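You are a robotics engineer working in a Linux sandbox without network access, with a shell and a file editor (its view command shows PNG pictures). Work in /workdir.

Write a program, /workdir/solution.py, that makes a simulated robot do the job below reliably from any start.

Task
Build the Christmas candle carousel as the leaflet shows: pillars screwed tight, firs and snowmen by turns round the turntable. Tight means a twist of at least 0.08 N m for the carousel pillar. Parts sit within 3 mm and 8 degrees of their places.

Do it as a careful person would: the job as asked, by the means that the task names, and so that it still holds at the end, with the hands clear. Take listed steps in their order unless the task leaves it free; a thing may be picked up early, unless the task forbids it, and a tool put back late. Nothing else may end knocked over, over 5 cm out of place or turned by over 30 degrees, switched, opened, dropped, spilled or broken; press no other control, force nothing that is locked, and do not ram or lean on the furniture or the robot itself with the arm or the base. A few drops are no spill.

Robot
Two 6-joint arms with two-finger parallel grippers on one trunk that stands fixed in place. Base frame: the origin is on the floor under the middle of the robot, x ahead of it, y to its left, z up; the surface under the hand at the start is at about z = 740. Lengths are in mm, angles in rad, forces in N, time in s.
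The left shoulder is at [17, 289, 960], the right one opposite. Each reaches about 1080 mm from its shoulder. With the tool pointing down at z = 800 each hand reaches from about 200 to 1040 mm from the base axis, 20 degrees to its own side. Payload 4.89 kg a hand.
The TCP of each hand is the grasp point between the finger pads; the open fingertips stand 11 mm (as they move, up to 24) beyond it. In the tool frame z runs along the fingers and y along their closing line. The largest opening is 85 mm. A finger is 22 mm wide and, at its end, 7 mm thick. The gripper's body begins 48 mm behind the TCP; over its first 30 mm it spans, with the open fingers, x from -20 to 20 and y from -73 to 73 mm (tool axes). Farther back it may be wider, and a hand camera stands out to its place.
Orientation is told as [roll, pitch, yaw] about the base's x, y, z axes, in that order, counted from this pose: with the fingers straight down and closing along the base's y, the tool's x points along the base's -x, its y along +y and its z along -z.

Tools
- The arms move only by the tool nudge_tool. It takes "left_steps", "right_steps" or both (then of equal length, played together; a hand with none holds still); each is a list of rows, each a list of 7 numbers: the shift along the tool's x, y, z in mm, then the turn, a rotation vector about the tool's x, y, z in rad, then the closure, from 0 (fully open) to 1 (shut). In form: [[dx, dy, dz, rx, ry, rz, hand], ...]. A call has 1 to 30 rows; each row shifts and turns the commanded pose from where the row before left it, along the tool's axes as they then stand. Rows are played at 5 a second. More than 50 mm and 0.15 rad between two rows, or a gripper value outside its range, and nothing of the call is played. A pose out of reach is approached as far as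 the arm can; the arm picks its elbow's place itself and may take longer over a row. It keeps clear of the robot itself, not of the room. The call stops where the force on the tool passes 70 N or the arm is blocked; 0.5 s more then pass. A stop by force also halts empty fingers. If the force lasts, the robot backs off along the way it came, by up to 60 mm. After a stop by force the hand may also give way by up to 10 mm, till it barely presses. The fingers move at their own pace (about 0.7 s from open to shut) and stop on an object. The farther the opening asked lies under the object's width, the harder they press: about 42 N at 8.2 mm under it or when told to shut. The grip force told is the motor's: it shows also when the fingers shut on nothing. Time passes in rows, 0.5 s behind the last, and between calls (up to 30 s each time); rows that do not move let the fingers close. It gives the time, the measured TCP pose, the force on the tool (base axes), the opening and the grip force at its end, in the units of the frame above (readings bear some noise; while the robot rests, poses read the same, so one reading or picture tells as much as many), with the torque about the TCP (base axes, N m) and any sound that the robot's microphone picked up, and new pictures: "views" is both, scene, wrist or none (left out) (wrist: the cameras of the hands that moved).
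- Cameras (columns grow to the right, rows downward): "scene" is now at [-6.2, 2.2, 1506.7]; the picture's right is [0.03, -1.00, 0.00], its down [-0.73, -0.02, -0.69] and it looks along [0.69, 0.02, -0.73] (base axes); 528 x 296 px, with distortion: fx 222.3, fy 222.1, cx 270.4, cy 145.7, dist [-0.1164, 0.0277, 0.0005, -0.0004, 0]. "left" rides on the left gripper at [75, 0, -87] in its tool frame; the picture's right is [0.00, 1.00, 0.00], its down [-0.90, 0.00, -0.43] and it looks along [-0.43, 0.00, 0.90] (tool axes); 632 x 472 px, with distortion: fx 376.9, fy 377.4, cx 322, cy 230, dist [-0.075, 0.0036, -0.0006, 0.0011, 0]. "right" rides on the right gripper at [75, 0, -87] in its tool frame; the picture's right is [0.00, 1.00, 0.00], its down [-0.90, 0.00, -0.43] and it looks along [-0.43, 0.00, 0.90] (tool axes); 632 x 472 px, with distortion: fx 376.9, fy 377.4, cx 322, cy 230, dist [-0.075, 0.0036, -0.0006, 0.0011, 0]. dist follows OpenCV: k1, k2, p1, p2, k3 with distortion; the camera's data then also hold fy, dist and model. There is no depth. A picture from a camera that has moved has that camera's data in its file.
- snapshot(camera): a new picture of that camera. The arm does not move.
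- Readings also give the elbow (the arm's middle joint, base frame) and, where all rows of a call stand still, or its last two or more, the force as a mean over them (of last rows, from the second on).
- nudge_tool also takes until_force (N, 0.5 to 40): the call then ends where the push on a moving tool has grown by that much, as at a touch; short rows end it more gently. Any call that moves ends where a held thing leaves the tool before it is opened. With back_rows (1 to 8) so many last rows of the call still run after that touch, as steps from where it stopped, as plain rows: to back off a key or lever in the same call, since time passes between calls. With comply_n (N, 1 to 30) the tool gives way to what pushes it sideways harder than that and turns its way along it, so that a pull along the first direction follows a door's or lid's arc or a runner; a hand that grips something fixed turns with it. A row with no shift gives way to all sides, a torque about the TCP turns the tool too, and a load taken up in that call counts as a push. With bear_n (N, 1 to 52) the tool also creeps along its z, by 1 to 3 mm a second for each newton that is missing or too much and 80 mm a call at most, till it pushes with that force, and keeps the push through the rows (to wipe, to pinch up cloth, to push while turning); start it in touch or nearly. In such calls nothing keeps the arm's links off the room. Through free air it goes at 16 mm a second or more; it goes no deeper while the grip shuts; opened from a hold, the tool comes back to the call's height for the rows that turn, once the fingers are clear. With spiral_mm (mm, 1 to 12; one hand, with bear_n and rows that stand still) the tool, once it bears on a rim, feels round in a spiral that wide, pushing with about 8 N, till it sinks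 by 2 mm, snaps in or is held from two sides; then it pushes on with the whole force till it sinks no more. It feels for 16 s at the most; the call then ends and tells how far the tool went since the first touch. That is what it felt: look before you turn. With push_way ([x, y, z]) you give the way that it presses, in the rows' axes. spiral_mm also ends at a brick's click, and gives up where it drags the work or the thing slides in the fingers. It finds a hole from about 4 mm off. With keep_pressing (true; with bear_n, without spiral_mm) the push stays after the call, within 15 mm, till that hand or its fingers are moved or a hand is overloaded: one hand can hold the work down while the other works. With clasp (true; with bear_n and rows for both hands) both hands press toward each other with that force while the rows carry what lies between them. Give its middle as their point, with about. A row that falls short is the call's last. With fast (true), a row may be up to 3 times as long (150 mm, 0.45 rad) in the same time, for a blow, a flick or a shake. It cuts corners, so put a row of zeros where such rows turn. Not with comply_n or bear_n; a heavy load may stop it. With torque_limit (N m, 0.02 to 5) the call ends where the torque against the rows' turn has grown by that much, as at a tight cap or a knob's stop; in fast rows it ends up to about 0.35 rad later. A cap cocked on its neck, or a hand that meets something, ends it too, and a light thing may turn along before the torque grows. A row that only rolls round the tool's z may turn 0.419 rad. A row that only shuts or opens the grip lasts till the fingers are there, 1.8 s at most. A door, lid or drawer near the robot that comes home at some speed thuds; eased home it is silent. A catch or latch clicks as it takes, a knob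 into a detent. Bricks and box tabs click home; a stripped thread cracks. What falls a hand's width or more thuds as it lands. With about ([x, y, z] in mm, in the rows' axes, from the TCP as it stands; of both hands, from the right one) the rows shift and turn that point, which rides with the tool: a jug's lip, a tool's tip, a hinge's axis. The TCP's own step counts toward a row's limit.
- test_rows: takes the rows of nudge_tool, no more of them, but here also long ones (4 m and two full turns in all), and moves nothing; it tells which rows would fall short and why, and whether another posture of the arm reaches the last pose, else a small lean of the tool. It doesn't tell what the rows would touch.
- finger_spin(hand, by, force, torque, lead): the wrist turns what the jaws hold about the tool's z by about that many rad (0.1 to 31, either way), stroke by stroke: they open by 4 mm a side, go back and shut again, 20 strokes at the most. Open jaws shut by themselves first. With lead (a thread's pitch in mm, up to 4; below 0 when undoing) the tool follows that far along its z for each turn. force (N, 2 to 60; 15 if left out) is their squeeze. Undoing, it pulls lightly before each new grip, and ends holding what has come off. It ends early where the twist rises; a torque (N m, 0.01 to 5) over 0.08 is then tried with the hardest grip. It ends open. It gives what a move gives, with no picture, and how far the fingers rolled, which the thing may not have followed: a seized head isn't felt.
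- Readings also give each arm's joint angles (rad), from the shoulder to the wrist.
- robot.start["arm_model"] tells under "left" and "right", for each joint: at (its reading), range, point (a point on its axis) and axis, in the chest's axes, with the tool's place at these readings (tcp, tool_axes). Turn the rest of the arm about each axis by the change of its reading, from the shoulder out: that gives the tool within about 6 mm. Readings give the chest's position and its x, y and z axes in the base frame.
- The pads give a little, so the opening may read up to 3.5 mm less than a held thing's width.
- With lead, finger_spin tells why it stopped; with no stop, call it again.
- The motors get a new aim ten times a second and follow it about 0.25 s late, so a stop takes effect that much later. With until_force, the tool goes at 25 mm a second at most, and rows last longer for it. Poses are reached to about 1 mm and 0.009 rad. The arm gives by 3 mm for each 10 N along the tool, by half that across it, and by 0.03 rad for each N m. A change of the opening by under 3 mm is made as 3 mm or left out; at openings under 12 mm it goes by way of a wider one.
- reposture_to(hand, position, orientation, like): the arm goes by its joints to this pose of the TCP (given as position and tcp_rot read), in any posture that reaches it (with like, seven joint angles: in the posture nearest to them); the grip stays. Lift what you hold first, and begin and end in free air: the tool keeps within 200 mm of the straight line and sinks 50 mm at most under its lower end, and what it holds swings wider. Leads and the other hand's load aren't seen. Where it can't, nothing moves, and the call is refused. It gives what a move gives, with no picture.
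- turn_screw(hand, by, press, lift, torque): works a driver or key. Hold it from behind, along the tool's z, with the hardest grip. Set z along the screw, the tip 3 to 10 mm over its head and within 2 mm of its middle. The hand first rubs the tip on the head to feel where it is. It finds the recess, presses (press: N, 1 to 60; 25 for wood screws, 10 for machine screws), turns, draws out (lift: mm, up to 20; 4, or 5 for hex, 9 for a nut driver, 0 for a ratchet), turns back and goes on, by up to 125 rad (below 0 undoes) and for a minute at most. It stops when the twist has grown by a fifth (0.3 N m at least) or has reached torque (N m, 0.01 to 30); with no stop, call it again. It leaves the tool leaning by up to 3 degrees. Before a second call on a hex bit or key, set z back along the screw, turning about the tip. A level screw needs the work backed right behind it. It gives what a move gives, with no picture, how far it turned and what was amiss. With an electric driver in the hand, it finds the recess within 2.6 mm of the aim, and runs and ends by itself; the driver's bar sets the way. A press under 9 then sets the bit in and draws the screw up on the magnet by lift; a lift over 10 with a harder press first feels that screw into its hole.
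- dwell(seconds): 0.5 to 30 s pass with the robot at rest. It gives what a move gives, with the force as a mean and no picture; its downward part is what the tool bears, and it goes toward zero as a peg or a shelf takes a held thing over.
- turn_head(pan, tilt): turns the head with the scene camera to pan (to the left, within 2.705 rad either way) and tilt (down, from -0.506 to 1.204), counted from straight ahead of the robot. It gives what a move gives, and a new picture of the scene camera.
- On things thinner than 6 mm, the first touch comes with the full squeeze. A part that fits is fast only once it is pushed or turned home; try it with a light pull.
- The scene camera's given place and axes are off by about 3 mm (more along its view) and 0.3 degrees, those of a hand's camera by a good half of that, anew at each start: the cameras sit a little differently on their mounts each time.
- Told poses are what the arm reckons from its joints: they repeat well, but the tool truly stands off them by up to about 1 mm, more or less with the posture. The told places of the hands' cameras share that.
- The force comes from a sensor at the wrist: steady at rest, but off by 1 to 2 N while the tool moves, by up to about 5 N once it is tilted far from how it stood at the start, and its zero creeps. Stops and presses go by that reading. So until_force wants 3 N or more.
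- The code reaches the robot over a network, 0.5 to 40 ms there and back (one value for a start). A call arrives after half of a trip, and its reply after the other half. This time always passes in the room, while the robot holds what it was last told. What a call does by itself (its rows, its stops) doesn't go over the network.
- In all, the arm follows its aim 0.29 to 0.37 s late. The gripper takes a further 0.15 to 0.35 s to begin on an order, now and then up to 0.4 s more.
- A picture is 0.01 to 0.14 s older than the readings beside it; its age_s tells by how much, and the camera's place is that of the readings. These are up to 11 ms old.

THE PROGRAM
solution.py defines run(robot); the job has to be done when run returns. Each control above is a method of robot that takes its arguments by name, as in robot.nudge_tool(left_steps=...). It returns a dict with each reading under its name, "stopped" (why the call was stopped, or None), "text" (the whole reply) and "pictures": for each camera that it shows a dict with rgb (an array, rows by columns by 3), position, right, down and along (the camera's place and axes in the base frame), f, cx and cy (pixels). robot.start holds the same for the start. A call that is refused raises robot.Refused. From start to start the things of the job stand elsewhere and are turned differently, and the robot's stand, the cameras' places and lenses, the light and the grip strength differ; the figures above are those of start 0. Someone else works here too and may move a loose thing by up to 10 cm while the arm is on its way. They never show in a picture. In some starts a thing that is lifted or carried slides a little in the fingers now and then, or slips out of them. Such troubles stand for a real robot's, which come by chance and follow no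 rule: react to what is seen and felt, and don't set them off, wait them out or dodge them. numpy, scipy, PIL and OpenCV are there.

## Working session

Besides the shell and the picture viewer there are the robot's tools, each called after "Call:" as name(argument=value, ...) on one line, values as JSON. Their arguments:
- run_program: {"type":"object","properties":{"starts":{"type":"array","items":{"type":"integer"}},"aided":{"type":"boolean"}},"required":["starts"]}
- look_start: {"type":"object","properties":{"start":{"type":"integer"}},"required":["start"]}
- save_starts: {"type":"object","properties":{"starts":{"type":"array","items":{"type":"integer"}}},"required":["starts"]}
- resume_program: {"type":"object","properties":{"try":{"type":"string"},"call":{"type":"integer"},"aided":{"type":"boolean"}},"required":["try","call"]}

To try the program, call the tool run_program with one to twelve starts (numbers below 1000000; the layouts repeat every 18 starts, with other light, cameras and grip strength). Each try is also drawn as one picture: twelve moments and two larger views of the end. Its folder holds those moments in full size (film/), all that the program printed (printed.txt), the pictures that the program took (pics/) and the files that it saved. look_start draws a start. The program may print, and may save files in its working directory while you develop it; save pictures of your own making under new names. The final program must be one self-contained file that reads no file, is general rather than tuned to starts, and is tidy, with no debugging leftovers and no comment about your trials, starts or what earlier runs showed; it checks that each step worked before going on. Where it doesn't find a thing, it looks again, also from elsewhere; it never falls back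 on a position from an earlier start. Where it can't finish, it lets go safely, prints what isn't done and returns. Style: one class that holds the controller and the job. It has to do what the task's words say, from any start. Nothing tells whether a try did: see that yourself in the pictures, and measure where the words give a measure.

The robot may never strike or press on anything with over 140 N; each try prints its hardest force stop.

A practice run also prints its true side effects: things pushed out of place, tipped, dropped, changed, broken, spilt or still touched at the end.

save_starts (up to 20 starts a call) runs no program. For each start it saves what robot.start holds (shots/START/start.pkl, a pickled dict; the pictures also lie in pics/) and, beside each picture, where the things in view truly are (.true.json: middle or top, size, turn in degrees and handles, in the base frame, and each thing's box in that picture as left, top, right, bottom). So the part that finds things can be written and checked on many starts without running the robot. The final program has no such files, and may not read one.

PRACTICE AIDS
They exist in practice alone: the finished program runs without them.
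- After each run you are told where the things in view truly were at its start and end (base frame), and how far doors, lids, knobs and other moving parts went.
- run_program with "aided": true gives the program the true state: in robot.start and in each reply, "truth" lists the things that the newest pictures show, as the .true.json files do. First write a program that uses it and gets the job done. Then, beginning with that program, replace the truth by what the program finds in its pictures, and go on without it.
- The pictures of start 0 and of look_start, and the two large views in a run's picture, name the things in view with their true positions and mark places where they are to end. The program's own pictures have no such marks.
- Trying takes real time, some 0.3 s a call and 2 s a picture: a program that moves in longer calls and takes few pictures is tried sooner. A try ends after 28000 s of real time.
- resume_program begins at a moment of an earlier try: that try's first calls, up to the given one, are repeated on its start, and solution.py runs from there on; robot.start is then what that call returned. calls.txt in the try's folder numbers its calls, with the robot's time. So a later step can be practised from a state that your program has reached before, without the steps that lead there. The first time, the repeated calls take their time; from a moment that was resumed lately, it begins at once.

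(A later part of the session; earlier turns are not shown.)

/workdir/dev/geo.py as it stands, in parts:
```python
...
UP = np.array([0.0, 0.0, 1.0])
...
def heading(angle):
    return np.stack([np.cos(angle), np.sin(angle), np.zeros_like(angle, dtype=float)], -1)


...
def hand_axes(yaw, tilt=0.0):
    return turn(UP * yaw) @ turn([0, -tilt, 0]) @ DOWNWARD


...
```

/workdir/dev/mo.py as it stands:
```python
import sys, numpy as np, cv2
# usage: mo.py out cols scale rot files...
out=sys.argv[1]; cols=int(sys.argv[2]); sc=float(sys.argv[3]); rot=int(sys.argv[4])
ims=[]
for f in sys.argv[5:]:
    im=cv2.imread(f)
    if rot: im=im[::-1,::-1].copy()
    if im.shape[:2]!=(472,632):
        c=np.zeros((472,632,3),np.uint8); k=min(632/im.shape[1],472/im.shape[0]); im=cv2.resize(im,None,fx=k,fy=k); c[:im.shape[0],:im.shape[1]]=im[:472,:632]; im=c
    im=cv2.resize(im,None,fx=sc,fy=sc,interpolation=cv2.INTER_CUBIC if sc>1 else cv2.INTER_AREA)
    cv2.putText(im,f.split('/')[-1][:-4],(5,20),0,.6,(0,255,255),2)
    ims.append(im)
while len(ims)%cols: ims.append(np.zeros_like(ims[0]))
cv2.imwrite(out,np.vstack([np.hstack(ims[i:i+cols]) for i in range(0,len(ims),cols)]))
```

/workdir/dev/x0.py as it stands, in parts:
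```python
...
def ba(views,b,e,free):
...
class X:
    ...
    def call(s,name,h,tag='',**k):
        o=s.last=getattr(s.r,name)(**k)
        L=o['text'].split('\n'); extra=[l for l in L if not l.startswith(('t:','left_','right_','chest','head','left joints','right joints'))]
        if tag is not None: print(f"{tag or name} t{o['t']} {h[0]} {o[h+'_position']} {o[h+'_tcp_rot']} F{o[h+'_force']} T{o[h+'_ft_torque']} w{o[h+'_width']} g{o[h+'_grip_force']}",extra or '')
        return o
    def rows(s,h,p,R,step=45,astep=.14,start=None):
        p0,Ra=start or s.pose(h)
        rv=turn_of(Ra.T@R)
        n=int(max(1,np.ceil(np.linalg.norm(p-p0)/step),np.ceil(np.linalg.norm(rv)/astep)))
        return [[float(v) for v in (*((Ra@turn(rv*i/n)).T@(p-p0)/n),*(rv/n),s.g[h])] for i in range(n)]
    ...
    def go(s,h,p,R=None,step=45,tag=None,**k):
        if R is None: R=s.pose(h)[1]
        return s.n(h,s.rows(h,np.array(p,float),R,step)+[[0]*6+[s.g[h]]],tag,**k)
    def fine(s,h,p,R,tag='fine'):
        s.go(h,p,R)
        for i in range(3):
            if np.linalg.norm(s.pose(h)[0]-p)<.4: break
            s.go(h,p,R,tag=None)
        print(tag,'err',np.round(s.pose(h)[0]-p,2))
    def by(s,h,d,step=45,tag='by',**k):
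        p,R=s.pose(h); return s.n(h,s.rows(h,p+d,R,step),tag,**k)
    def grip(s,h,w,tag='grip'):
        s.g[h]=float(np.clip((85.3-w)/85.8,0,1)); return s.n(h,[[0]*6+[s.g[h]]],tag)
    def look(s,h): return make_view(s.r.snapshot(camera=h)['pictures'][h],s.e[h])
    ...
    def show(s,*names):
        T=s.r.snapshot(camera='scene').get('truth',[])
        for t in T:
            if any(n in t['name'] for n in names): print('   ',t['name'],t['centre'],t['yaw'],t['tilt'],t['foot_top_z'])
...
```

Call:
run_program(starts=[0], aided=true)

```text
start 0: the program ran to its end; ended at 50 s after 33 calls; force stops 0; side effects: py pillar0 is still touched; picture: runs/005_start0/film.png
truly, at the start (base frame, mm): carousel base middle [713.0, -68.0, 755.0], turned -105.0 degrees; finial middle [849.0, 279.0, 754.0], turned -177.0 degrees; finial middle [870.0, -87.0, 754.0], turned 179.0 degrees; carousel turntable middle [820.0, -277.0, 835.0], turned 59.0 degrees; wooden fir middle [658.0, -225.0, 768.0], turned 178.0 degrees; wooden snowman middle [540.0, 68.0, 767.0], turned -154.0 degrees; wooden fir middle [639.0, -362.0, 768.0], turned -145.0 degrees; wooden snowman middle [665.0, -312.0, 767.0], turned -125.0 degrees; carousel bridge middle [560.0, -93.0, 746.0], turned -81.0 degrees; fan wheel middle [647.0, 215.0, 760.0], turned -32.0 degrees; short candle middle [612.0, -253.0, 771.0], turned 57.0 degrees; short candle middle [483.0, -312.0, 771.0], turned -29.0 degrees; short candle middle [545.0, -300.0, 775.0], turned -90.0 degrees; short candle middle [566.0, -406.0, 771.0], turned 83.0 degrees; carousel pillar middle [819.0, 122.0, 814.0], turned -89.0 degrees; carousel pillar middle [867.0, 177.0, 814.0], turned -54.0 degrees
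truly, at the end (base frame, mm): carousel base middle [713.0, -68.0, 756.0], turned -105.0 degrees; finial middle [849.0, 279.0, 754.0], turned -177.0 degrees; finial middle [870.0, -87.0, 754.0], turned 179.0 degrees; carousel turntable middle [820.0, -277.0, 835.0], turned 59.0 degrees; wooden fir middle [658.0, -225.0, 768.0], turned 178.0 degrees; wooden snowman middle [540.0, 68.0, 767.0], turned -154.0 degrees; wooden fir middle [639.0, -362.0, 768.0], turned -145.0 degrees; wooden snowman middle [665.0, -312.0, 767.0], turned -125.0 degrees; carousel bridge middle [560.0, -93.0, 746.0], turned -81.0 degrees; fan wheel middle [647.0, 215.0, 760.0], turned -32.0 degrees; short candle middle [612.0, -253.0, 771.0], turned 57.0 degrees; short candle middle [483.0, -312.0, 771.0], turned -29.0 degrees; short candle middle [545.0, -300.0, 775.0], turned -90.0 degrees; short candle middle [566.0, -406.0, 771.0], turned 83.0 degrees; carousel pillar middle [730.0, -5.0, 837.0], turned -89.0 degrees; carousel pillar middle [867.0, 177.0, 814.0], turned -54.0 degrees
BA [ 7.128015e+02 -6.917020e+01 -1.839100e+00  7.712446e+02 -5.570000e-02
 -1.223800e+00 -4.158200e+00 -8.000000e-04 -9.000000e-04  3.700000e-03] 0.11 453
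grip t15.8 l [819.3, 122.8, 959.7] [0.004, 0.0, -0.003] F[-1.0, -0.1, 0.1] T[0.0, -0.16, 0.0] w45.4 g0.0 
fine err [ 0.1   0.67 -0.5 ]
grip t23.8 l [819.0, 121.4, 865.6] [0.003, 0.002, -0.003] F[-1.0, 0.4, 0.7] T[-0.09, -0.13, 0.06] w23.8 g41.8 
stud [730.30021078  -5.53217127   0.        ]
fine err [-0.1  -0.07 -0.1 ]
    carousel base [713.0, -68.0, 755.0] -105.0 0 [740.0, 771.0]
    carousel pillar [730.0, -5.0, 851.0] -89.0 0 [776.0, 926.0]
    carousel pillar [867.0, 177.0, 814.0] -54.0 0 [740.0, 889.0]
by t48.8 l [730.9, -4.9, 887.9] [-0.004, 0.0, -0.004] F[-0.4, 0.7, 0.6] T[-0.11, -0.03, 0.04] w23.8 g42.0 ["stopped in row 18 (left hand): the force on the tool changed by as much as was asked; the commanded pose now lies on the row's line, as far along as the tool got"]
dwell t49.8 l [731.0, -5.2, 888.1] [-0.002, -0.002, -0.004] F[-0.1, 2.7, 0.6] T[-0.1, -0.05, 0.01] w23.8 g41.7 
    carousel base [713.0, -68.0, 756.0] -105.0 0 [740.0, 771.0]
    carousel pillar [730.0, -5.0, 837.0] -89.0 0 [762.0, 911.0]
    carousel pillar [867.0, 177.0, 814.0] -54.0 0 [740.0, 889.0]
```

```bash
cd /workdir; cd runs/005*/; cat printed.txt; tail -5 calls.txt; cd pics; python3 /workdir/dev/mo.py /workdir/dev/o.png 3 .8 1 $(ls *t.png | tail -6)
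```

```text
BA [ 7.128015e+02 -6.917020e+01 -1.839100e+00  7.712446e+02 -5.570000e-02
 -1.223800e+00 -4.158200e+00 -8.000000e-04 -9.000000e-04  3.700000e-03] 0.11 453
grip t15.8 l [819.3, 122.8, 959.7] [0.004, 0.0, -0.003] F[-1.0, -0.1, 0.1] T[0.0, -0.16, 0.0] w45.4 g0.0 
fine err [ 0.1   0.67 -0.5 ]
grip t23.8 l [819.0, 121.4, 865.6] [0.003, 0.002, -0.003] F[-1.0, 0.4, 0.7] T[-0.09, -0.13, 0.06] w23.8 g41.8 
stud [730.30021078  -5.53217127   0.        ]
fine err [-0.1  -0.07 -0.1 ]
    carousel base [713.0, -68.0, 755.0] -105.0 0 [740.0, 771.0]
    carousel pillar [730.0, -5.0, 851.0] -89.0 0 [776.0, 926.0]
    carousel pillar [867.0, 177.0, 814.0] -54.0 0 [740.0, 889.0]
by t48.8 l [730.9, -4.9, 887.9] [-0.004, 0.0, -0.004] F[-0.4, 0.7, 0.6] T[-0.11, -0.03, 0.04] w23.8 g42.0 ["stopped in row 18 (left hand): the force on the tool changed by as much as was asked; the commanded pose now lies on the row's line, as far along as the tool got"]
dwell t49.8 l [731.0, -5.2, 888.1] [-0.002, -0.002, -0.004] F[-0.1, 2.7, 0.6] T[-0.1, -0.05, 0.01] w23.8 g41.7 
    carousel base [713.0, -68.0, 756.0] -105.0 0 [740.0, 771.0]
    carousel pillar [730.0, -5.0, 837.0] -89.0 0 [762.0, 911.0]
    carousel pillar [867.0, 177.0, 814.0] -54.0 0 [740.0, 889.0]
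29 44.7 s snapshot
30 48.8 s nudge_tool
31 49.8 s dwell
32 49.8 s snapshot
33 49.9 s snapshot
```

View /workdir/dev/o.png

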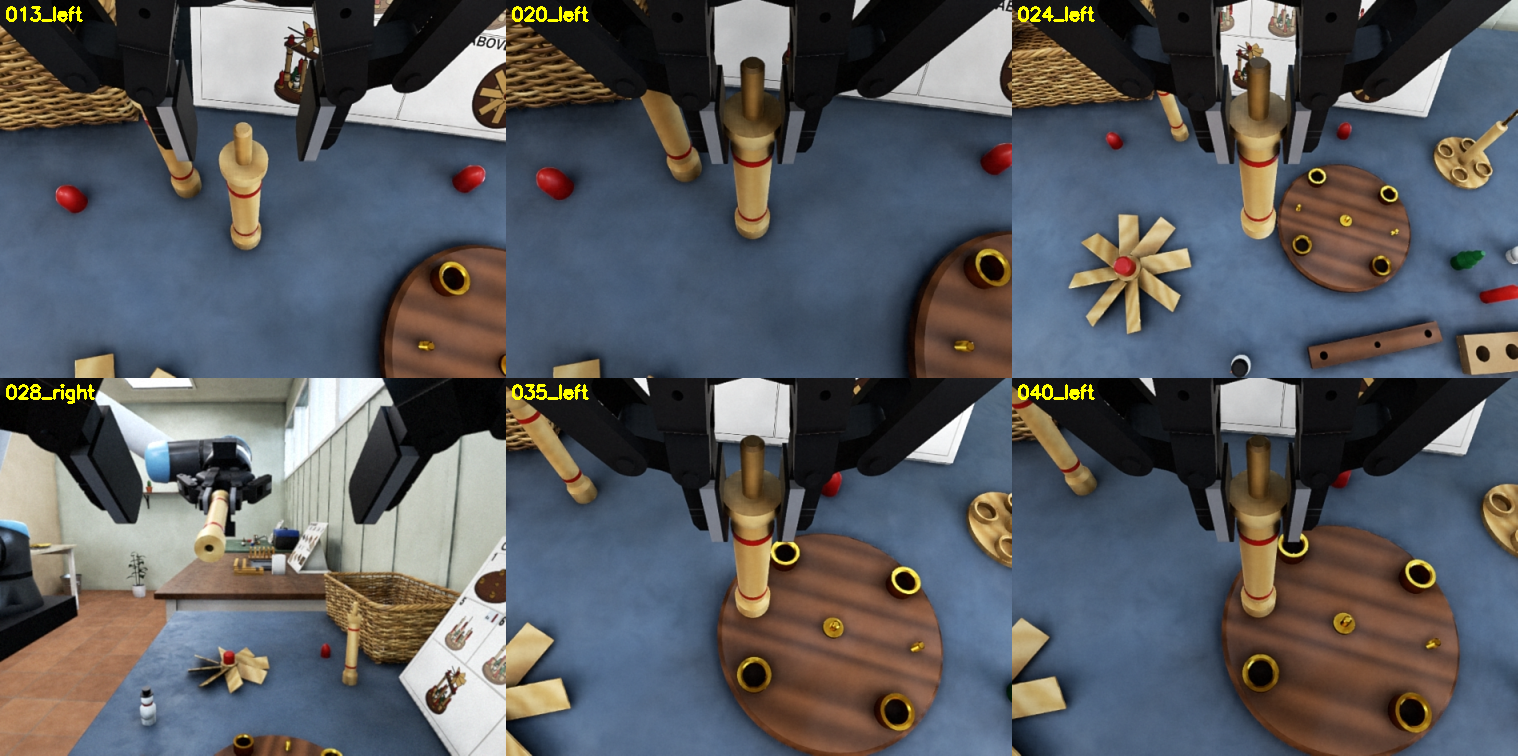

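```bash
cd /workdir; cat > dev/e4.py <<'E'
def run(robot):
    c=X(robot); L='left'; V=hand_axes(0)
    c.last=robot.dwell(seconds=.5); c.g[L]=1
    c.by(L,-UP*3,step=.5,until_force=6)
    c.call('dwell',L,seconds=.5)
    for i in range(6):
        o=c.call('finger_spin',L,hand=L,by=3.14*1.5,force=30,torque=.15,lead=1.0)
        c.show('pillar','base')
        if 'tight' in o['text'] or 'twist' in o['text']: pass
E
cat dev/geo.py dev/x0.py dev/e4.py > solution.py
```

```text
(no output)
```

Call:
resume_program(try="runs/005_start0", call=33, aided=true)

```text
start 0: the program ran to its end; ended at 193 s after 15 calls; force stops 0; side effects: none; picture: runs/006_start0/film.png
truly, at the start (base frame, mm): carousel base middle [713.0, -68.0, 755.0], turned -105.0 degrees; finial middle [849.0, 279.0, 754.0], turned -177.0 degrees; finial middle [870.0, -87.0, 754.0], turned 179.0 degrees; carousel turntable middle [820.0, -277.0, 835.0], turned 59.0 degrees; wooden fir middle [658.0, -225.0, 768.0], turned 178.0 degrees; wooden snowman middle [540.0, 68.0, 767.0], turned -154.0 degrees; wooden fir middle [639.0, -362.0, 768.0], turned -145.0 degrees; wooden snowman middle [665.0, -312.0, 767.0], turned -125.0 degrees; carousel bridge middle [560.0, -93.0, 746.0], turned -81.0 degrees; fan wheel middle [647.0, 215.0, 760.0], turned -32.0 degrees; short candle middle [612.0, -253.0, 771.0], turned 57.0 degrees; short candle middle [483.0, -312.0, 771.0], turned -29.0 degrees; short candle middle [545.0, -300.0, 775.0], turned -90.0 degrees; short candle middle [566.0, -406.0, 771.0], turned 83.0 degrees; carousel pillar middle [819.0, 122.0, 814.0], turned -89.0 degrees; carousel pillar middle [867.0, 177.0, 814.0], turned -54.0 degrees
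truly, at the end (base frame, mm): carousel base middle [697.0, -60.0, 755.0], turned -121.0 degrees; finial middle [849.0, 279.0, 754.0], turned -177.0 degrees; finial middle [870.0, -87.0, 754.0], turned 179.0 degrees; carousel turntable middle [820.0, -277.0, 835.0], turned 59.0 degrees; wooden fir middle [658.0, -225.0, 768.0], turned 178.0 degrees; wooden snowman middle [540.0, 68.0, 767.0], turned -154.0 degrees; wooden fir middle [639.0, -362.0, 768.0], turned -145.0 degrees; wooden snowman middle [665.0, -312.0, 767.0], turned -125.0 degrees; carousel bridge middle [560.0, -93.0, 746.0], turned -81.0 degrees; fan wheel middle [647.0, 215.0, 760.0], turned -32.0 degrees; short candle middle [612.0, -253.0, 771.0], turned 57.0 degrees; short candle middle [483.0, -312.0, 771.0], turned -29.0 degrees; short candle middle [545.0, -300.0, 775.0], turned -90.0 degrees; short candle middle [566.0, -406.0, 771.0], turned 83.0 degrees; carousel pillar middle [731.0, -3.0, 833.0], turned -100.0 degrees; carousel pillar middle [867.0, 177.0, 814.0], turned -54.0 degrees
by t52.7 l [730.7, -4.7, 887.8] [-0.002, -0.003, -0.004] F[1.3, 1.4, 5.4] T[-0.09, -0.05, 0.03] w23.8 g42.0 
dwell t53.7 l [730.7, -4.7, 887.8] [-0.002, -0.003, -0.004] F[1.1, 1.4, 5.2] T[-0.06, -0.08, 0.03] w23.8 g41.4 
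finger_spin t72.7 l [730.5, -4.8, 887.0] [0.003, -0.002, -1.569] F[-0.6, 0.0, -0.1] T[-0.01, -0.13, 0.02] w34.9 g0.1 ['fingers rolled: 4.712', 'strokes: 3']
    carousel base [713.0, -69.0, 755.0] -105.0 0 [740.0, 771.0]
    carousel pillar [730.0, -5.0, 836.0] 1.0 0 [761.0, 910.0]
    carousel pillar [867.0, 177.0, 814.0] -54.0 0 [740.0, 889.0]
finger_spin t101.3 l [730.3, -4.5, 886.8] [-0.004, -0.009, 0.005] F[-0.2, -0.7, 0.1] T[0.12, -0.07, 0.05] w34.9 g0.0 ['fingers rolled: 4.712', 'strokes: 3']
    carousel base [713.0, -68.0, 755.0] -105.0 0 [740.0, 771.0]
    carousel pillar [731.0, -4.0, 835.0] 92.0 0 [761.0, 910.0]
    carousel pillar [867.0, 177.0, 814.0] -54.0 0 [740.0, 889.0]
finger_spin t120.9 l [731.3, -4.3, 886.5] [0.002, -0.007, -1.571] F[-0.8, 0.0, 0.3] T[-0.02, -0.16, 0.03] w34.9 g0.1 ['fingers rolled: 4.712', 'strokes: 3']
    carousel base [714.0, -68.0, 755.0] -105.0 0 [740.0, 771.0]
    carousel pillar [731.0, -4.0, 834.0] -178.0 0 [760.0, 909.0]
    carousel pillar [867.0, 177.0, 814.0] -54.0 0 [740.0, 889.0]
finger_spin t148.8 l [731.6, -4.4, 885.7] [-0.008, -0.009, 0.004] F[-0.8, -0.1, -0.4] T[0.01, -0.16, 0.03] w34.9 g0.1 ['fingers rolled: 4.712', 'strokes: 3']
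    carousel base [714.0, -68.0, 755.0] -105.0 0 [740.0, 771.0]
    carousel pillar [731.0, -4.0, 834.0] -88.0 0 [759.0, 908.0]
    carousel pillar [867.0, 177.0, 814.0] -54.0 0 [740.0, 889.0]
finger_spin t168.6 l [731.7, -3.6, 885.2] [-0.002, -0.016, -1.564] F[-0.7, -0.1, -0.2] T[0.03, -0.13, 0.01] w34.9 g0.2 ['fingers rolled: 4.712', 'strokes: 3']
    carousel base [714.0, -67.0, 755.0] -105.0 0 [740.0, 771.0]
    carousel pillar [731.0, -4.0, 833.0] 3.0 0 [758.0, 907.0]
    carousel pillar [867.0, 177.0, 814.0] -54.0 0 [740.0, 889.0]
finger_spin t193.5 l [731.4, -3.0, 885.4] [-0.019, -0.002, -0.235] F[-0.6, 0.1, 0.3] T[-0.02, -0.12, 0.03] w34.9 g0.1 ['fingers rolled: 1.414', 'strokes: 3', 'stopped: the twist at the wrist rose to the torque asked for']
    carousel base [697.0, -60.0, 755.0] -121.0 0 [740.0, 771.0]
    carousel pillar [731.0, -3.0, 833.0] -100.0 0 [758.0, 907.0]
    carousel pillar [867.0, 177.0, 814.0] -54.0 0 [740.0, 889.0]
```

```bash
cd /workdir; cat runs/006*/printed.txt | grep -v 867.0
```

```text
by t52.7 l [730.7, -4.7, 887.8] [-0.002, -0.003, -0.004] F[1.3, 1.4, 5.4] T[-0.09, -0.05, 0.03] w23.8 g42.0 
dwell t53.7 l [730.7, -4.7, 887.8] [-0.002, -0.003, -0.004] F[1.1, 1.4, 5.2] T[-0.06, -0.08, 0.03] w23.8 g41.4 
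finger_spin t72.7 l [730.5, -4.8, 887.0] [0.003, -0.002, -1.569] F[-0.6, 0.0, -0.1] T[-0.01, -0.13, 0.02] w34.9 g0.1 ['fingers rolled: 4.712', 'strokes: 3']
    carousel base [713.0, -69.0, 755.0] -105.0 0 [740.0, 771.0]
    carousel pillar [730.0, -5.0, 836.0] 1.0 0 [761.0, 910.0]
finger_spin t101.3 l [730.3, -4.5, 886.8] [-0.004, -0.009, 0.005] F[-0.2, -0.7, 0.1] T[0.12, -0.07, 0.05] w34.9 g0.0 ['fingers rolled: 4.712', 'strokes: 3']
    carousel base [713.0, -68.0, 755.0] -105.0 0 [740.0, 771.0]
    carousel pillar [731.0, -4.0, 835.0] 92.0 0 [761.0, 910.0]
finger_spin t120.9 l [731.3, -4.3, 886.5] [0.002, -0.007, -1.571] F[-0.8, 0.0, 0.3] T[-0.02, -0.16, 0.03] w34.9 g0.1 ['fingers rolled: 4.712', 'strokes: 3']
    carousel base [714.0, -68.0, 755.0] -105.0 0 [740.0, 771.0]
    carousel pillar [731.0, -4.0, 834.0] -178.0 0 [760.0, 909.0]
finger_spin t148.8 l [731.6, -4.4, 885.7] [-0.008, -0.009, 0.004] F[-0.8, -0.1, -0.4] T[0.01, -0.16, 0.03] w34.9 g0.1 ['fingers rolled: 4.712', 'strokes: 3']
    carousel base [714.0, -68.0, 755.0] -105.0 0 [740.0, 771.0]
    carousel pillar [731.0, -4.0, 834.0] -88.0 0 [759.0, 908.0]
finger_spin t168.6 l [731.7, -3.6, 885.2] [-0.002, -0.016, -1.564] F[-0.7, -0.1, -0.2] T[0.03, -0.13, 0.01] w34.9 g0.2 ['fingers rolled: 4.712', 'strokes: 3']
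    carousel base [714.0, -67.0, 755.0] -105.0 0 [740.0, 771.0]
    carousel pillar [731.0, -4.0, 833.0] 3.0 0 [758.0, 907.0]
finger_spin t193.5 l [731.4, -3.0, 885.4] [-0.019, -0.002, -0.235] F[-0.6, 0.1, 0.3] T[-0.02, -0.12, 0.03] w34.9 g0.1 ['fingers rolled: 1.414', 'strokes: 3', 'stopped: the twist at the wrist rose to the torque asked for']
    carousel base [697.0, -60.0, 755.0] -121.0 0 [740.0, 771.0]
    carousel pillar [731.0, -3.0, 833.0] -100.0 0 [758.0, 907.0]
```

```bash
cd /workdir
cat > dev/e4.py <<'E'
def run(robot):
    c=X(robot); L='left'; V=hand_axes(0)
    c.last=robot.dwell(seconds=.5); c.g[L]=1
    c.by(L,-UP*2,step=.5,until_force=5)
    def roll(a,step=.41,dz=0,tag='roll',**k):
        n=int(np.ceil(abs(a)/step)); return c.n(L,[[0,0,dz/n,0,0,a/n,c.g[L]]]*n,tag,**k)
    roll(2.9,torque_limit=.15)
    for i in range(4):
        c.grip(L,34,None); roll(-5.1,tag=None); c.by(L,-UP*.8,tag=None); c.grip(L,0,None); roll(5.1,torque_limit=.15)
    c.show('pillar','base')
    c.grip(L,34,None); roll(-4,tag=None); c.by(L,-UP*.4,tag=None); c.grip(L,0)
    roll(1.2)
    for i in range(16):
        c.n(L,[[0,0,0,0,0,.05,1]]+[[0]*6+[1]]*3,'step')
        if i%4==3: c.show('base')
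    c.by(L,-UP*4,step=1); c.call('dwell',L,seconds=.5)
    for i in range(12):
        c.n(L,[[0,0,0,0,0,.03,1]]+[[0]*6+[1]]*3,'step')
        if i%4==3: c.show('base','pillar')
    c.by(L,-UP*6,step=1); c.call('dwell',L,seconds=.5)
    for i in range(12):
        c.n(L,[[0,0,0,0,0,.05,1]]+[[0]*6+[1]]*3,'step')
        if i%4==3: c.show('base','pillar')
    c.grip(L,34); c.by(L,UP*80)
E
cat dev/geo.py dev/x0.py dev/e4.py > solution.py
```

```text
(no output)
```

Call:
resume_program(try="runs/005_start0", call=33, aided=true)

```text
start 0: the program ran to its end; ended at 171 s after 85 calls; force stops 0; side effects: none; picture: runs/007_start0/film.png
truly, at the start (base frame, mm): carousel base middle [713.0, -68.0, 755.0], turned -105.0 degrees; finial middle [849.0, 279.0, 754.0], turned -177.0 degrees; finial middle [870.0, -87.0, 754.0], turned 179.0 degrees; carousel turntable middle [820.0, -277.0, 835.0], turned 59.0 degrees; wooden fir middle [658.0, -225.0, 768.0], turned 178.0 degrees; wooden snowman middle [540.0, 68.0, 767.0], turned -154.0 degrees; wooden fir middle [639.0, -362.0, 768.0], turned -145.0 degrees; wooden snowman middle [665.0, -312.0, 767.0], turned -125.0 degrees; carousel bridge middle [560.0, -93.0, 746.0], turned -81.0 degrees; fan wheel middle [647.0, 215.0, 760.0], turned -32.0 degrees; short candle middle [612.0, -253.0, 771.0], turned 57.0 degrees; short candle middle [483.0, -312.0, 771.0], turned -29.0 degrees; short candle middle [545.0, -300.0, 775.0], turned -90.0 degrees; short candle middle [566.0, -406.0, 771.0], turned 83.0 degrees; carousel pillar middle [819.0, 122.0, 814.0], turned -89.0 degrees; carousel pillar middle [867.0, 177.0, 814.0], turned -54.0 degrees
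truly, at the end (base frame, mm): carousel base middle [700.0, -65.0, 755.0], turned -118.0 degrees; finial middle [849.0, 279.0, 754.0], turned -177.0 degrees; finial middle [870.0, -87.0, 754.0], turned 179.0 degrees; carousel turntable middle [820.0, -277.0, 835.0], turned 59.0 degrees; wooden fir middle [658.0, -225.0, 768.0], turned 178.0 degrees; wooden snowman middle [540.0, 68.0, 767.0], turned -154.0 degrees; wooden fir middle [639.0, -362.0, 768.0], turned -145.0 degrees; wooden snowman middle [665.0, -312.0, 767.0], turned -125.0 degrees; carousel bridge middle [560.0, -93.0, 746.0], turned -81.0 degrees; fan wheel middle [647.0, 215.0, 760.0], turned -32.0 degrees; short candle middle [612.0, -253.0, 771.0], turned 57.0 degrees; short candle middle [483.0, -312.0, 771.0], turned -29.0 degrees; short candle middle [545.0, -300.0, 775.0], turned -90.0 degrees; short candle middle [566.0, -406.0, 771.0], turned 83.0 degrees; carousel pillar middle [731.0, -6.0, 833.0], turned -102.0 degrees; carousel pillar middle [867.0, 177.0, 814.0], turned -54.0 degrees
0, 771.0]
    carousel pillar [731.0, -6.0, 833.0] -101.0 0 [758.0, 907.0]
    carousel pillar [867.0, 177.0, 814.0] -54.0 0 [740.0, 889.0]
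by t149.7 l [731.0, -5.8, 881.6] [0.007, -0.005, -1.249] F[-4.3, 1.2, 17.6] T[0.05, 0.02, 0.29] w23.0 g41.7 
dwell t150.7 l [731.1, -5.8, 881.6] [0.007, -0.005, -1.249] F[-3.6, 0.8, 17.1] T[0.05, -0.02, 0.26] w23.0 g41.8 
step t152.2 l [731.0, -5.9, 881.3] [0.011, -0.004, -1.298] F[-0.2, 0.9, 14.7] T[-0.1, -0.03, 0.4] w23.8 g41.8 
step t153.6 l [730.7, -6.1, 880.8] [0.007, -0.005, -1.346] F[-0.7, 0.2, 16.5] T[0.05, -0.07, 0.3] w23.8 g41.6 
step t155.1 l [730.7, -6.0, 880.5] [0.012, -0.007, -1.396] F[0.2, 0.0, 12.7] T[-0.07, -0.22, 0.27] w23.8 g41.4 
step t156.5 l [731.0, -6.0, 880.6] [0.009, -0.005, -1.45] F[-1.1, 0.3, 17.7] T[-0.03, -0.15, 0.21] w23.8 g41.6 
    carousel base [700.0, -65.0, 755.0] -117.0 0 [740.0, 771.0]
    carousel pillar [731.0, -6.0, 833.0] -101.0 0 [758.0, 907.0]
    carousel pillar [867.0, 177.0, 814.0] -54.0 0 [740.0, 889.0]
step t158.0 l [731.0, -5.9, 880.3] [0.012, -0.002, -1.503] F[-0.3, 0.6, 15.1] T[-0.03, -0.09, 0.22] w23.0 g41.4 
step t159.4 l [731.0, -6.0, 880.1] [0.007, -0.003, -1.55] F[0.4, 0.2, 11.7] T[-0.06, -0.22, 0.31] w23.0 g41.4 
step t160.9 l [730.9, -5.9, 879.8] [0.01, -0.002, -1.597] F[0.4, 0.2, 13.6] T[-0.04, -0.23, 0.36] w23.0 g42.1 
step t162.3 l [730.9, -6.0, 879.6] [0.009, 0.0, -1.642] F[-1.2, 0.4, 14.9] T[0.06, -0.18, 0.4] w23.0 g41.9 
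    carousel base [700.0, -65.0, 755.0] -118.0 0 [740.0, 771.0]
    carousel pillar [731.0, -6.0, 833.0] -102.0 0 [758.0, 907.0]
    carousel pillar [867.0, 177.0, 814.0] -54.0 0 [740.0, 889.0]
step t163.8 l [730.8, -6.2, 879.4] [0.005, -0.003, -1.693] F[-1.6, 0.5, 15.4] T[0.02, -0.08, 0.45] w23.0 g41.3 
step t165.3 l [731.0, -5.8, 879.2] [0.012, -0.003, -1.745] F[1.2, -2.4, 12.3] T[0.07, -0.12, 0.43] w23.8 g41.6 
step t166.7 l [731.0, -6.0, 879.0] [0.007, -0.004, -1.796] F[-0.7, 0.3, 13.5] T[-0.06, -0.19, 0.36] w23.8 g42.1 
step t168.2 l [731.1, -6.0, 878.7] [0.007, 0.0, -1.847] F[-1.2, 0.3, 14.5] T[-0.01, -0.23, 0.31] w23.0 g42.3 
    carousel base [700.0, -65.0, 755.0] -118.0 0 [740.0, 771.0]
    carousel pillar [731.0, -6.0, 833.0] -102.0 0 [758.0, 907.0]
    carousel pillar [867.0, 177.0, 814.0] -54.0 0 [740.0, 889.0]
grip t170.1 l [731.0, -5.9, 878.7] [0.007, -0.002, -1.845] F[-1.1, -0.1, 0.1] T[0.02, -0.17, 0.01] w34.9 g0.1 
by t171.1 l [730.9, -5.9, 952.5] [0.009, -0.002, -1.853] F[-1.0, -0.3, -0.1] T[0.04, -0.17, 0.0] w34.9 g0.0
```

```bash
cd /workdir; cat runs/007*/printed.txt | grep -v 867.0 | head -32
```

```text
by t52.3 l [730.9, -4.8, 887.8] [-0.002, -0.002, -0.004] F[-1.1, 3.5, 4.3] T[-0.08, -0.08, 0.04] w23.8 g42.0 
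roll t54.7 l [730.4, -5.4, 887.3] [-0.004, 0.004, -2.899] F[-0.3, 1.9, 3.8] T[0.08, -0.02, 0.05] w23.8 g41.4 
roll t65.2 l [730.6, -5.2, 884.5] [-0.002, 0.002, -2.899] F[-0.2, 0.5, 0.0] T[0.08, -0.15, 0.03] w23.8 g41.5 
roll t75.0 l [730.8, -5.1, 883.2] [-0.001, 0.0, -2.897] F[0.9, 0.7, 0.1] T[0.21, -0.13, 0.03] w23.8 g42.2 
roll t85.5 l [730.4, -5.4, 882.5] [-0.002, 0.004, -2.899] F[-0.7, -0.5, -0.2] T[0.03, -0.14, 0.03] w23.8 g41.6 
roll t96.3 l [730.6, -5.5, 882.8] [-0.004, 0.003, -2.896] F[-0.8, -0.4, 0.0] T[0.1, -0.16, 0.02] w23.8 g41.7 
    carousel base [713.0, -68.0, 756.0] -105.0 0 [740.0, 772.0]
    carousel pillar [730.0, -5.0, 834.0] 17.0 0 [759.0, 908.0]
grip t103.2 l [730.6, -5.3, 882.8] [-0.003, -0.002, 1.101] F[-1.5, 0.1, 1.1] T[0.03, -0.13, 0.03] w23.8 g41.7 
roll t104.6 l [730.8, -5.2, 882.6] [-0.003, -0.004, -0.101] F[-0.2, 1.4, 0.1] T[-0.05, -0.15, 0.05] w23.8 g41.8 
step t106.0 l [730.8, -5.1, 882.6] [-0.003, -0.004, -0.148] F[-0.7, -0.1, 0.2] T[0.03, -0.12, 0.04] w23.8 g41.6 
step t107.5 l [730.5, -5.2, 882.6] [-0.002, -0.002, -0.201] F[-0.3, 2.7, 0.9] T[0.02, -0.14, 0.01] w23.8 g41.3 
step t108.9 l [730.5, -5.1, 882.6] [-0.004, -0.002, -0.244] F[-0.4, 0.1, -0.1] T[0.05, -0.09, 0.04] w23.8 g41.4 
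step t110.4 l [730.9, -5.4, 882.6] [-0.002, -0.002, -0.297] F[-0.4, 1.9, 0.7] T[0.07, -0.22, 0.05] w23.8 g41.5 
    carousel base [713.0, -69.0, 756.0] -106.0 0 [740.0, 771.0]
step t111.9 l [730.3, -5.1, 882.6] [-0.002, -0.004, -0.342] F[0.9, 1.1, 0.0] T[0.06, -0.19, 0.08] w23.8 g41.6 
step t113.3 l [730.5, -5.3, 882.6] [-0.003, -0.003, -0.394] F[0.4, 0.4, 0.5] T[-0.05, -0.1, 0.07] w23.8 g42.0 
step t114.8 l [730.6, -5.2, 882.5] [-0.003, -0.002, -0.447] F[0.2, 0.2, 0.1] T[0.01, -0.05, 0.1] w23.8 g41.3 
step t116.2 l [730.6, -5.2, 882.5] [-0.003, -0.002, -0.492] F[-0.5, -0.3, 0.6] T[0.06, -0.11, 0.09] w23.8 g41.9 
    carousel base [713.0, -69.0, 755.0] -106.0 0 [740.0, 771.0]
step t117.7 l [730.7, -5.2, 882.5] [-0.004, -0.002, -0.543] F[-0.6, -0.1, 0.5] T[0.03, -0.13, 0.14] w23.8 g42.5 
step t119.2 l [730.7, -5.2, 882.5] [-0.003, -0.002, -0.595] F[-0.8, -0.5, -0.4] T[0.09, -0.16, 0.17] w23.8 g42.2 
step t120.6 l [730.7, -5.2, 882.5] [-0.004, -0.002, -0.644] F[-0.6, 0.2, 0.4] T[-0.03, -0.12, 0.16] w23.8 g41.3 
step t122.1 l [730.8, -5.2, 882.5] [-0.004, -0.002, -0.694] F[-1.3, 0.1, 0.2] T[-0.02, -0.23, 0.18] w23.8 g42.1 
    carousel base [713.0, -69.0, 755.0] -106.0 0 [740.0, 771.0]
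step t123.5 l [730.8, -5.1, 882.5] [-0.003, -0.002, -0.74] F[-0.7, -0.3, 0.6] T[0.04, -0.16, 0.15] w23.8 g41.5 
step t125.0 l [730.9, -5.3, 882.5] [-0.003, -0.003, -0.789] F[0.4, -1.5, 0.5] T[0.05, -0.1, 0.25] w23.8 g41.9 
step t126.4 l [730.2, -5.6, 882.5] [-0.002, -0.002, -0.843] F[-1.0, -0.5, 0.6] T[-0.04, 0.03, 0.2] w23.8 g41.9 
step t127.9 l [730.3, -5.8, 882.5] [-0.002, -0.004, -0.892] F[0.0, -0.6, 0.1] T[-0.1, -0.08, 0.28] w23.8 g41.7 
    carousel base [705.0, -67.0, 755.0] -113.0 0 [740.0, 771.0]
by t129.3 l [730.4, -5.9, 882.5] [-0.002, -0.002, -0.894] F[-1.8, 0.4, 8.1] T[-0.03, -0.02, 0.23] w23.8 g41.6 
dwell t130.3 l [730.5, -5.9, 882.5] [-0.002, -0.004, -0.894] F[-1.4, 0.4, 8.1] T[-0.03, -0.01, 0.21] w23.8 g41.9 
```

```bash
cd /workdir
tail -1 runs/007*/calls.txt
cat > dev/e5.py <<'E'
def run(robot):
    c=X(robot); L='left'; R='right'; V=hand_axes(0)
    c.e[L]=np.array([-.0557,-1.2238,-4.158,-.0008,-.0009,.0037]); c.e[R]=np.array([-.5035,-.8049,.8757,-.0001,.001,-.0031])
    c.last=robot.dwell(seconds=.5); c.g[L]=0
    c.go(L,[690,-65,1000],hand_axes(0))
    b=np.array([699.8,-66,np.radians(-118),771.2]); b,_=ba([c.look(L)],b,c.e[L],False)
    off=np.array([-.2,-1,0])
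    A=hand_axes(-.3,.45); head=np.array([867,177,740+122.5])+off
    c.grip(L,45); c.go(L,head-5*A[:,2]+UP*100,A); c.fine(L,head-5*A[:,2],A); c.grip(L,0)
    c.by(L,UP*190)
    stud=np.r_[b[:2],0]+66*heading(b[2]); A=hand_axes(.4,.45)
    c.go(L,stud+UP*1050,A); c.fine(L,stud+UP*(776+122.5)-5*A[:,2],A); c.look(L)
    c.by(L,-UP*17,step=1,until_force=5); c.show('pillar')
    ctr=stud+UP*(762+122.5)
    def sweep(y0,y1,**k):
        n=int(np.ceil(abs(y1-y0)/.145)); d=(y1-y0)/n; rows=[]
        for i in range(n):
            A,B=hand_axes(y0+i*d,.45),hand_axes(y0+(i+1)*d,.45)
            rows+=c.rows(L,ctr-5*B[:,2],B,astep=.15,start=(ctr-5*A[:,2],A))
        return c.n(L,rows,**k)
    for i in range(12):
        sweep(.4,-1.6,tag='fw',torque_limit=.3)
        c.grip(L,34,None)
        sweep(-1.6,.4,tag=None); ctr[2]-=1/np.pi; A=hand_axes(.4,.45); c.go(L,ctr-5*A[:,2],A); c.grip(L,0,None)
        if i%4==3: c.show('pillar','base')
    c.by(L,-UP*3,step=1)
    for i in range(10):
        sweep(.4-i*.13,.4-(i+1)*.13,tag=None); c.call('dwell',L,seconds=.5)
    c.show('pillar','base')
    c.grip(L,40); c.by(L,UP*100); c.go(L,[600,250,1050],V)
E
cat dev/geo.py dev/x0.py dev/e5.py > solution.py
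```

```text
118 171.1 s nudge_tool
```

Call:
resume_program(try="runs/007_start0", call=118, aided=true)

```text
start 0: the program ran to its end; ended at 355 s after 107 calls; force stops 0; side effects: none; picture: runs/008_start0/film.png
truly, at the start (base frame, mm): carousel base middle [713.0, -68.0, 755.0], turned -105.0 degrees; finial middle [849.0, 279.0, 754.0], turned -177.0 degrees; finial middle [870.0, -87.0, 754.0], turned 179.0 degrees; carousel turntable middle [820.0, -277.0, 835.0], turned 59.0 degrees; wooden fir middle [658.0, -225.0, 768.0], turned 178.0 degrees; wooden snowman middle [540.0, 68.0, 767.0], turned -154.0 degrees; wooden fir middle [639.0, -362.0, 768.0], turned -145.0 degrees; wooden snowman middle [665.0, -312.0, 767.0], turned -125.0 degrees; carousel bridge middle [560.0, -93.0, 746.0], turned -81.0 degrees; fan wheel middle [647.0, 215.0, 760.0], turned -32.0 degrees; short candle middle [612.0, -253.0, 771.0], turned 57.0 degrees; short candle middle [483.0, -312.0, 771.0], turned -29.0 degrees; short candle middle [545.0, -300.0, 775.0], turned -90.0 degrees; short candle middle [566.0, -406.0, 771.0], turned 83.0 degrees; carousel pillar middle [819.0, 122.0, 814.0], turned -89.0 degrees; carousel pillar middle [867.0, 177.0, 814.0], turned -54.0 degrees
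truly, at the end (base frame, mm): carousel base middle [699.0, -66.0, 755.0], turned -118.0 degrees; finial middle [849.0, 279.0, 754.0], turned -177.0 degrees; finial middle [870.0, -87.0, 754.0], turned 179.0 degrees; carousel turntable middle [820.0, -277.0, 835.0], turned 59.0 degrees; wooden fir middle [658.0, -225.0, 768.0], turned 178.0 degrees; wooden snowman middle [540.0, 68.0, 767.0], turned -154.0 degrees; wooden fir middle [639.0, -362.0, 768.0], turned -145.0 degrees; wooden snowman middle [665.0, -312.0, 767.0], turned -125.0 degrees; carousel bridge middle [560.0, -93.0, 746.0], turned -81.0 degrees; fan wheel middle [647.0, 215.0, 760.0], turned -32.0 degrees; short candle middle [612.0, -253.0, 771.0], turned 57.0 degrees; short candle middle [483.0, -312.0, 771.0], turned -29.0 degrees; short candle middle [545.0, -300.0, 775.0], turned -90.0 degrees; short candle middle [566.0, -406.0, 771.0], turned 83.0 degrees; carousel pillar middle [730.0, -8.0, 833.0], turned -102.0 degrees; carousel pillar middle [668.0, -124.0, 833.0], turned -14.0 degrees
23.8 g41.8 
    carousel base [699.0, -65.0, 755.0] -118.0 0 [740.0, 771.0]
    carousel pillar [730.0, -7.0, 833.0] -102.0 0 [758.0, 907.0]
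    carousel pillar [667.0, -123.0, 834.0] 150.0 0 [760.0, 909.0]
fw t289.1 l [667.8, -121.7, 886.3] [-0.002, -0.454, -1.599] F[-0.2, -1.7, 0.6] T[0.0, 0.12, -0.01] w23.0 g42.1 
fw t300.7 l [667.5, -121.7, 886.3] [0.003, -0.449, -1.599] F[0.0, -2.8, 0.5] T[0.04, 0.11, -0.02] w23.0 g42.2 
fw t311.2 l [668.0, -121.6, 885.5] [0.002, -0.452, -1.602] F[-0.4, -2.8, 0.5] T[0.14, 0.19, -0.04] w23.0 g41.4 
fw t321.9 l [668.0, -121.9, 885.8] [-0.003, -0.455, -1.601] F[0.6, -2.5, 0.5] T[0.13, 0.18, -0.02] w23.0 g42.0 
    carousel base [699.0, -66.0, 755.0] -118.0 0 [740.0, 771.0]
    carousel pillar [730.0, -7.0, 833.0] -102.0 0 [758.0, 907.0]
    carousel pillar [668.0, -124.0, 833.0] 51.0 0 [758.0, 907.0]
by t330.4 l [665.7, -124.8, 885.1] [0.002, -0.457, 0.398] F[-1.9, 1.0, 7.0] T[0.0, -0.09, -0.03] w23.8 g41.5 
dwell t332.3 l [665.5, -124.6, 885.1] [0.003, -0.459, 0.269] F[-1.3, 1.1, 5.7] T[0.05, -0.08, -0.02] w23.8 g42.1 
dwell t334.1 l [665.7, -124.4, 885.1] [0.004, -0.459, 0.138] F[-3.5, 2.3, 7.0] T[0.0, 0.05, -0.02] w23.8 g41.9 
dwell t336.0 l [665.5, -124.2, 885.0] [0.004, -0.459, 0.009] F[-1.6, 0.9, 5.7] T[0.06, 0.03, 0.0] w23.8 g41.0 
dwell t337.8 l [665.5, -124.0, 885.1] [0.003, -0.459, -0.124] F[-0.5, 1.7, 7.1] T[0.06, 0.11, -0.03] w23.8 g42.3 
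dwell t339.7 l [665.5, -123.3, 885.1] [0.004, -0.459, -0.255] F[-0.2, 0.7, 6.1] T[0.09, 0.11, 0.0] w23.8 g42.1 
dwell t341.6 l [665.8, -123.0, 885.1] [0.001, -0.455, -0.377] F[-0.9, 1.0, 5.8] T[0.09, -0.03, 0.04] w23.8 g41.8 
dwell t343.4 l [665.7, -122.8, 885.0] [0.003, -0.457, -0.506] F[0.2, 1.2, 6.9] T[0.06, 0.17, 0.04] w23.8 g41.8 
dwell t345.5 l [666.2, -122.7, 884.9] [0.003, -0.455, -0.639] F[-0.8, 1.2, 6.8] T[-0.11, 0.21, 0.03] w23.8 g41.7 
dwell t347.3 l [666.4, -122.5, 884.9] [0.007, -0.454, -0.768] F[0.0, 1.0, 6.8] T[-0.02, 0.24, 0.15] w23.0 g41.7 
dwell t349.2 l [667.0, -122.4, 884.7] [0.002, -0.455, -0.89] F[0.5, -0.5, 6.4] T[0.1, 0.13, 0.37] w23.0 g42.0 
    carousel base [699.0, -66.0, 755.0] -118.0 0 [740.0, 771.0]
    carousel pillar [730.0, -8.0, 833.0] -102.0 0 [758.0, 907.0]
    carousel pillar [668.0, -124.0, 833.0] -14.0 0 [758.0, 907.0]
grip t351.1 l [666.9, -122.5, 884.7] [0.002, -0.455, -0.89] F[0.5, 0.0, 1.4] T[0.07, 0.15, -0.03] w40.0 g0.1 
by t352.3 l [667.2, -122.8, 981.8] [0.007, -0.448, -0.901] F[0.6, -0.2, 0.7] T[0.08, 0.14, -0.02] w40.0 g0.2
```

```bash
cd /workdir; cat runs/008*/printed.txt | grep -v '\[731.0, -6' | head -34 | cut -c1-170; tail -1 runs/008*/calls.txt
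```

```text
BA [ 6.991581e+02 -6.541930e+01 -2.062200e+00  7.714800e+02 -5.570000e-02
 -1.223800e+00 -4.158000e+00 -8.000000e-04 -9.000000e-04  3.700000e-03] 0.2 160
grip t177.3 l [689.8, -64.8, 999.5] [0.003, 0.0, -0.004] F[-0.5, 0.2, 0.2] T[-0.02, -0.1, 0.02] w45.4 g0.0 
fine err [ 0.28 -0.44  0.2 ]
grip t186.3 l [865.0, 176.1, 867.3] [0.0, -0.443, -0.3] F[0.0, 0.0, 1.7] T[0.03, 0.08, -0.01] w23.0 g41.9 
by t188.0 l [864.4, 177.1, 1056.9] [0.002, -0.442, -0.3] F[0.1, 0.1, 0.3] T[-0.02, 0.03, -0.04] w23.0 g42.2 
fine err [0.39 0.46 0.1 ]
by t199.3 l [665.9, -125.1, 889.3] [0.0, -0.443, 0.402] F[-1.9, -0.3, 2.2] T[-0.12, -0.16, -0.02] w23.0 g41.9 ["stopped in row 17 (left hand): the force on the tool chang
    carousel pillar [729.0, -7.0, 833.0] -102.0 0 [758.0, 907.0]
    carousel pillar [667.0, -124.0, 837.0] -13.0 0 [762.0, 911.0]
fw t202.8 l [667.8, -121.3, 889.3] [-0.004, -0.449, -1.599] F[-1.5, -1.6, 1.1] T[0.0, -0.12, -0.01] w23.0 g42.1 
fw t213.5 l [667.2, -121.5, 888.8] [0.002, -0.454, -1.6] F[0.7, -1.7, 0.7] T[0.16, 0.15, -0.03] w23.8 g41.5 
fw t224.0 l [667.2, -121.1, 889.1] [0.001, -0.45, -1.606] F[-0.6, -2.2, 1.1] T[0.09, -0.03, -0.05] w23.8 g41.3 
fw t234.7 l [667.1, -121.5, 887.8] [-0.004, -0.452, -1.599] F[-0.2, -1.3, 1.1] T[0.3, 0.1, -0.03] w23.8 g41.4 
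    carousel base [698.0, -66.0, 755.0] -118.0 0 [740.0, 771.0]
    carousel pillar [729.0, -8.0, 833.0] -102.0 0 [758.0, 907.0]
    carousel pillar [667.0, -125.0, 835.0] -112.0 0 [761.0, 910.0]
fw t245.5 l [667.0, -122.2, 887.7] [0.005, -0.45, -1.6] F[-0.6, -3.0, 0.6] T[0.12, 0.09, 0.02] w23.8 g42.1 
fw t256.4 l [667.5, -121.8, 887.3] [-0.002, -0.45, -1.595] F[-0.5, -0.6, 0.4] T[0.12, 0.1, -0.01] w23.8 g41.7 
fw t267.1 l [667.5, -122.0, 887.4] [-0.002, -0.452, -1.604] F[-0.5, -2.6, 0.3] T[0.03, 0.15, -0.01] w23.8 g42.5 
fw t277.6 l [667.7, -121.7, 886.6] [-0.003, -0.452, -1.594] F[-0.3, -1.1, 0.9] T[0.11, 0.13, 0.03] w23.8 g41.8 
    carousel base [699.0, -65.0, 755.0] -118.0 0 [740.0, 771.0]
    carousel pillar [730.0, -7.0, 833.0] -102.0 0 [758.0, 907.0]
    carousel pillar [667.0, -123.0, 834.0] 150.0 0 [760.0, 909.0]
fw t289.1 l [667.8, -121.7, 886.3] [-0.002, -0.454, -1.599] F[-0.2, -1.7, 0.6] T[0.0, 0.12, -0.01] w23.0 g42.1 
fw t300.7 l [667.5, -121.7, 886.3] [0.003, -0.449, -1.599] F[0.0, -2.8, 0.5] T[0.04, 0.11, -0.02] w23.0 g42.2 
fw t311.2 l [668.0, -121.6, 885.5] [0.002, -0.452, -1.602] F[-0.4, -2.8, 0.5] T[0.14, 0.19, -0.04] w23.0 g41.4 
fw t321.9 l [668.0, -121.9, 885.8] [-0.003, -0.455, -1.601] F[0.6, -2.5, 0.5] T[0.13, 0.18, -0.02] w23.0 g42.0 
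    carousel base [699.0, -66.0, 755.0] -118.0 0 [740.0, 771.0]
    carousel pillar [730.0, -7.0, 833.0] -102.0 0 [758.0, 907.0]
    carousel pillar [668.0, -124.0, 833.0] 51.0 0 [758.0, 907.0]
by t330.4 l [665.7, -124.8, 885.1] [0.002, -0.457, 0.398] F[-1.9, 1.0, 7.0] T[0.0, -0.09, -0.03] w23.8 g41.5 
dwell t332.3 l [665.5, -124.6, 885.1] [0.003, -0.459, 0.269] F[-1.3, 1.1, 5.7] T[0.05, -0.08, -0.02] w23.8 g42.1 
dwell t334.1 l [665.7, -124.4, 885.1] [0.004, -0.459, 0.138] F[-3.5, 2.3, 7.0] T[0.0, 0.05, -0.02] w23.8 g41.9 
225 355.0 s nudge_tool
```

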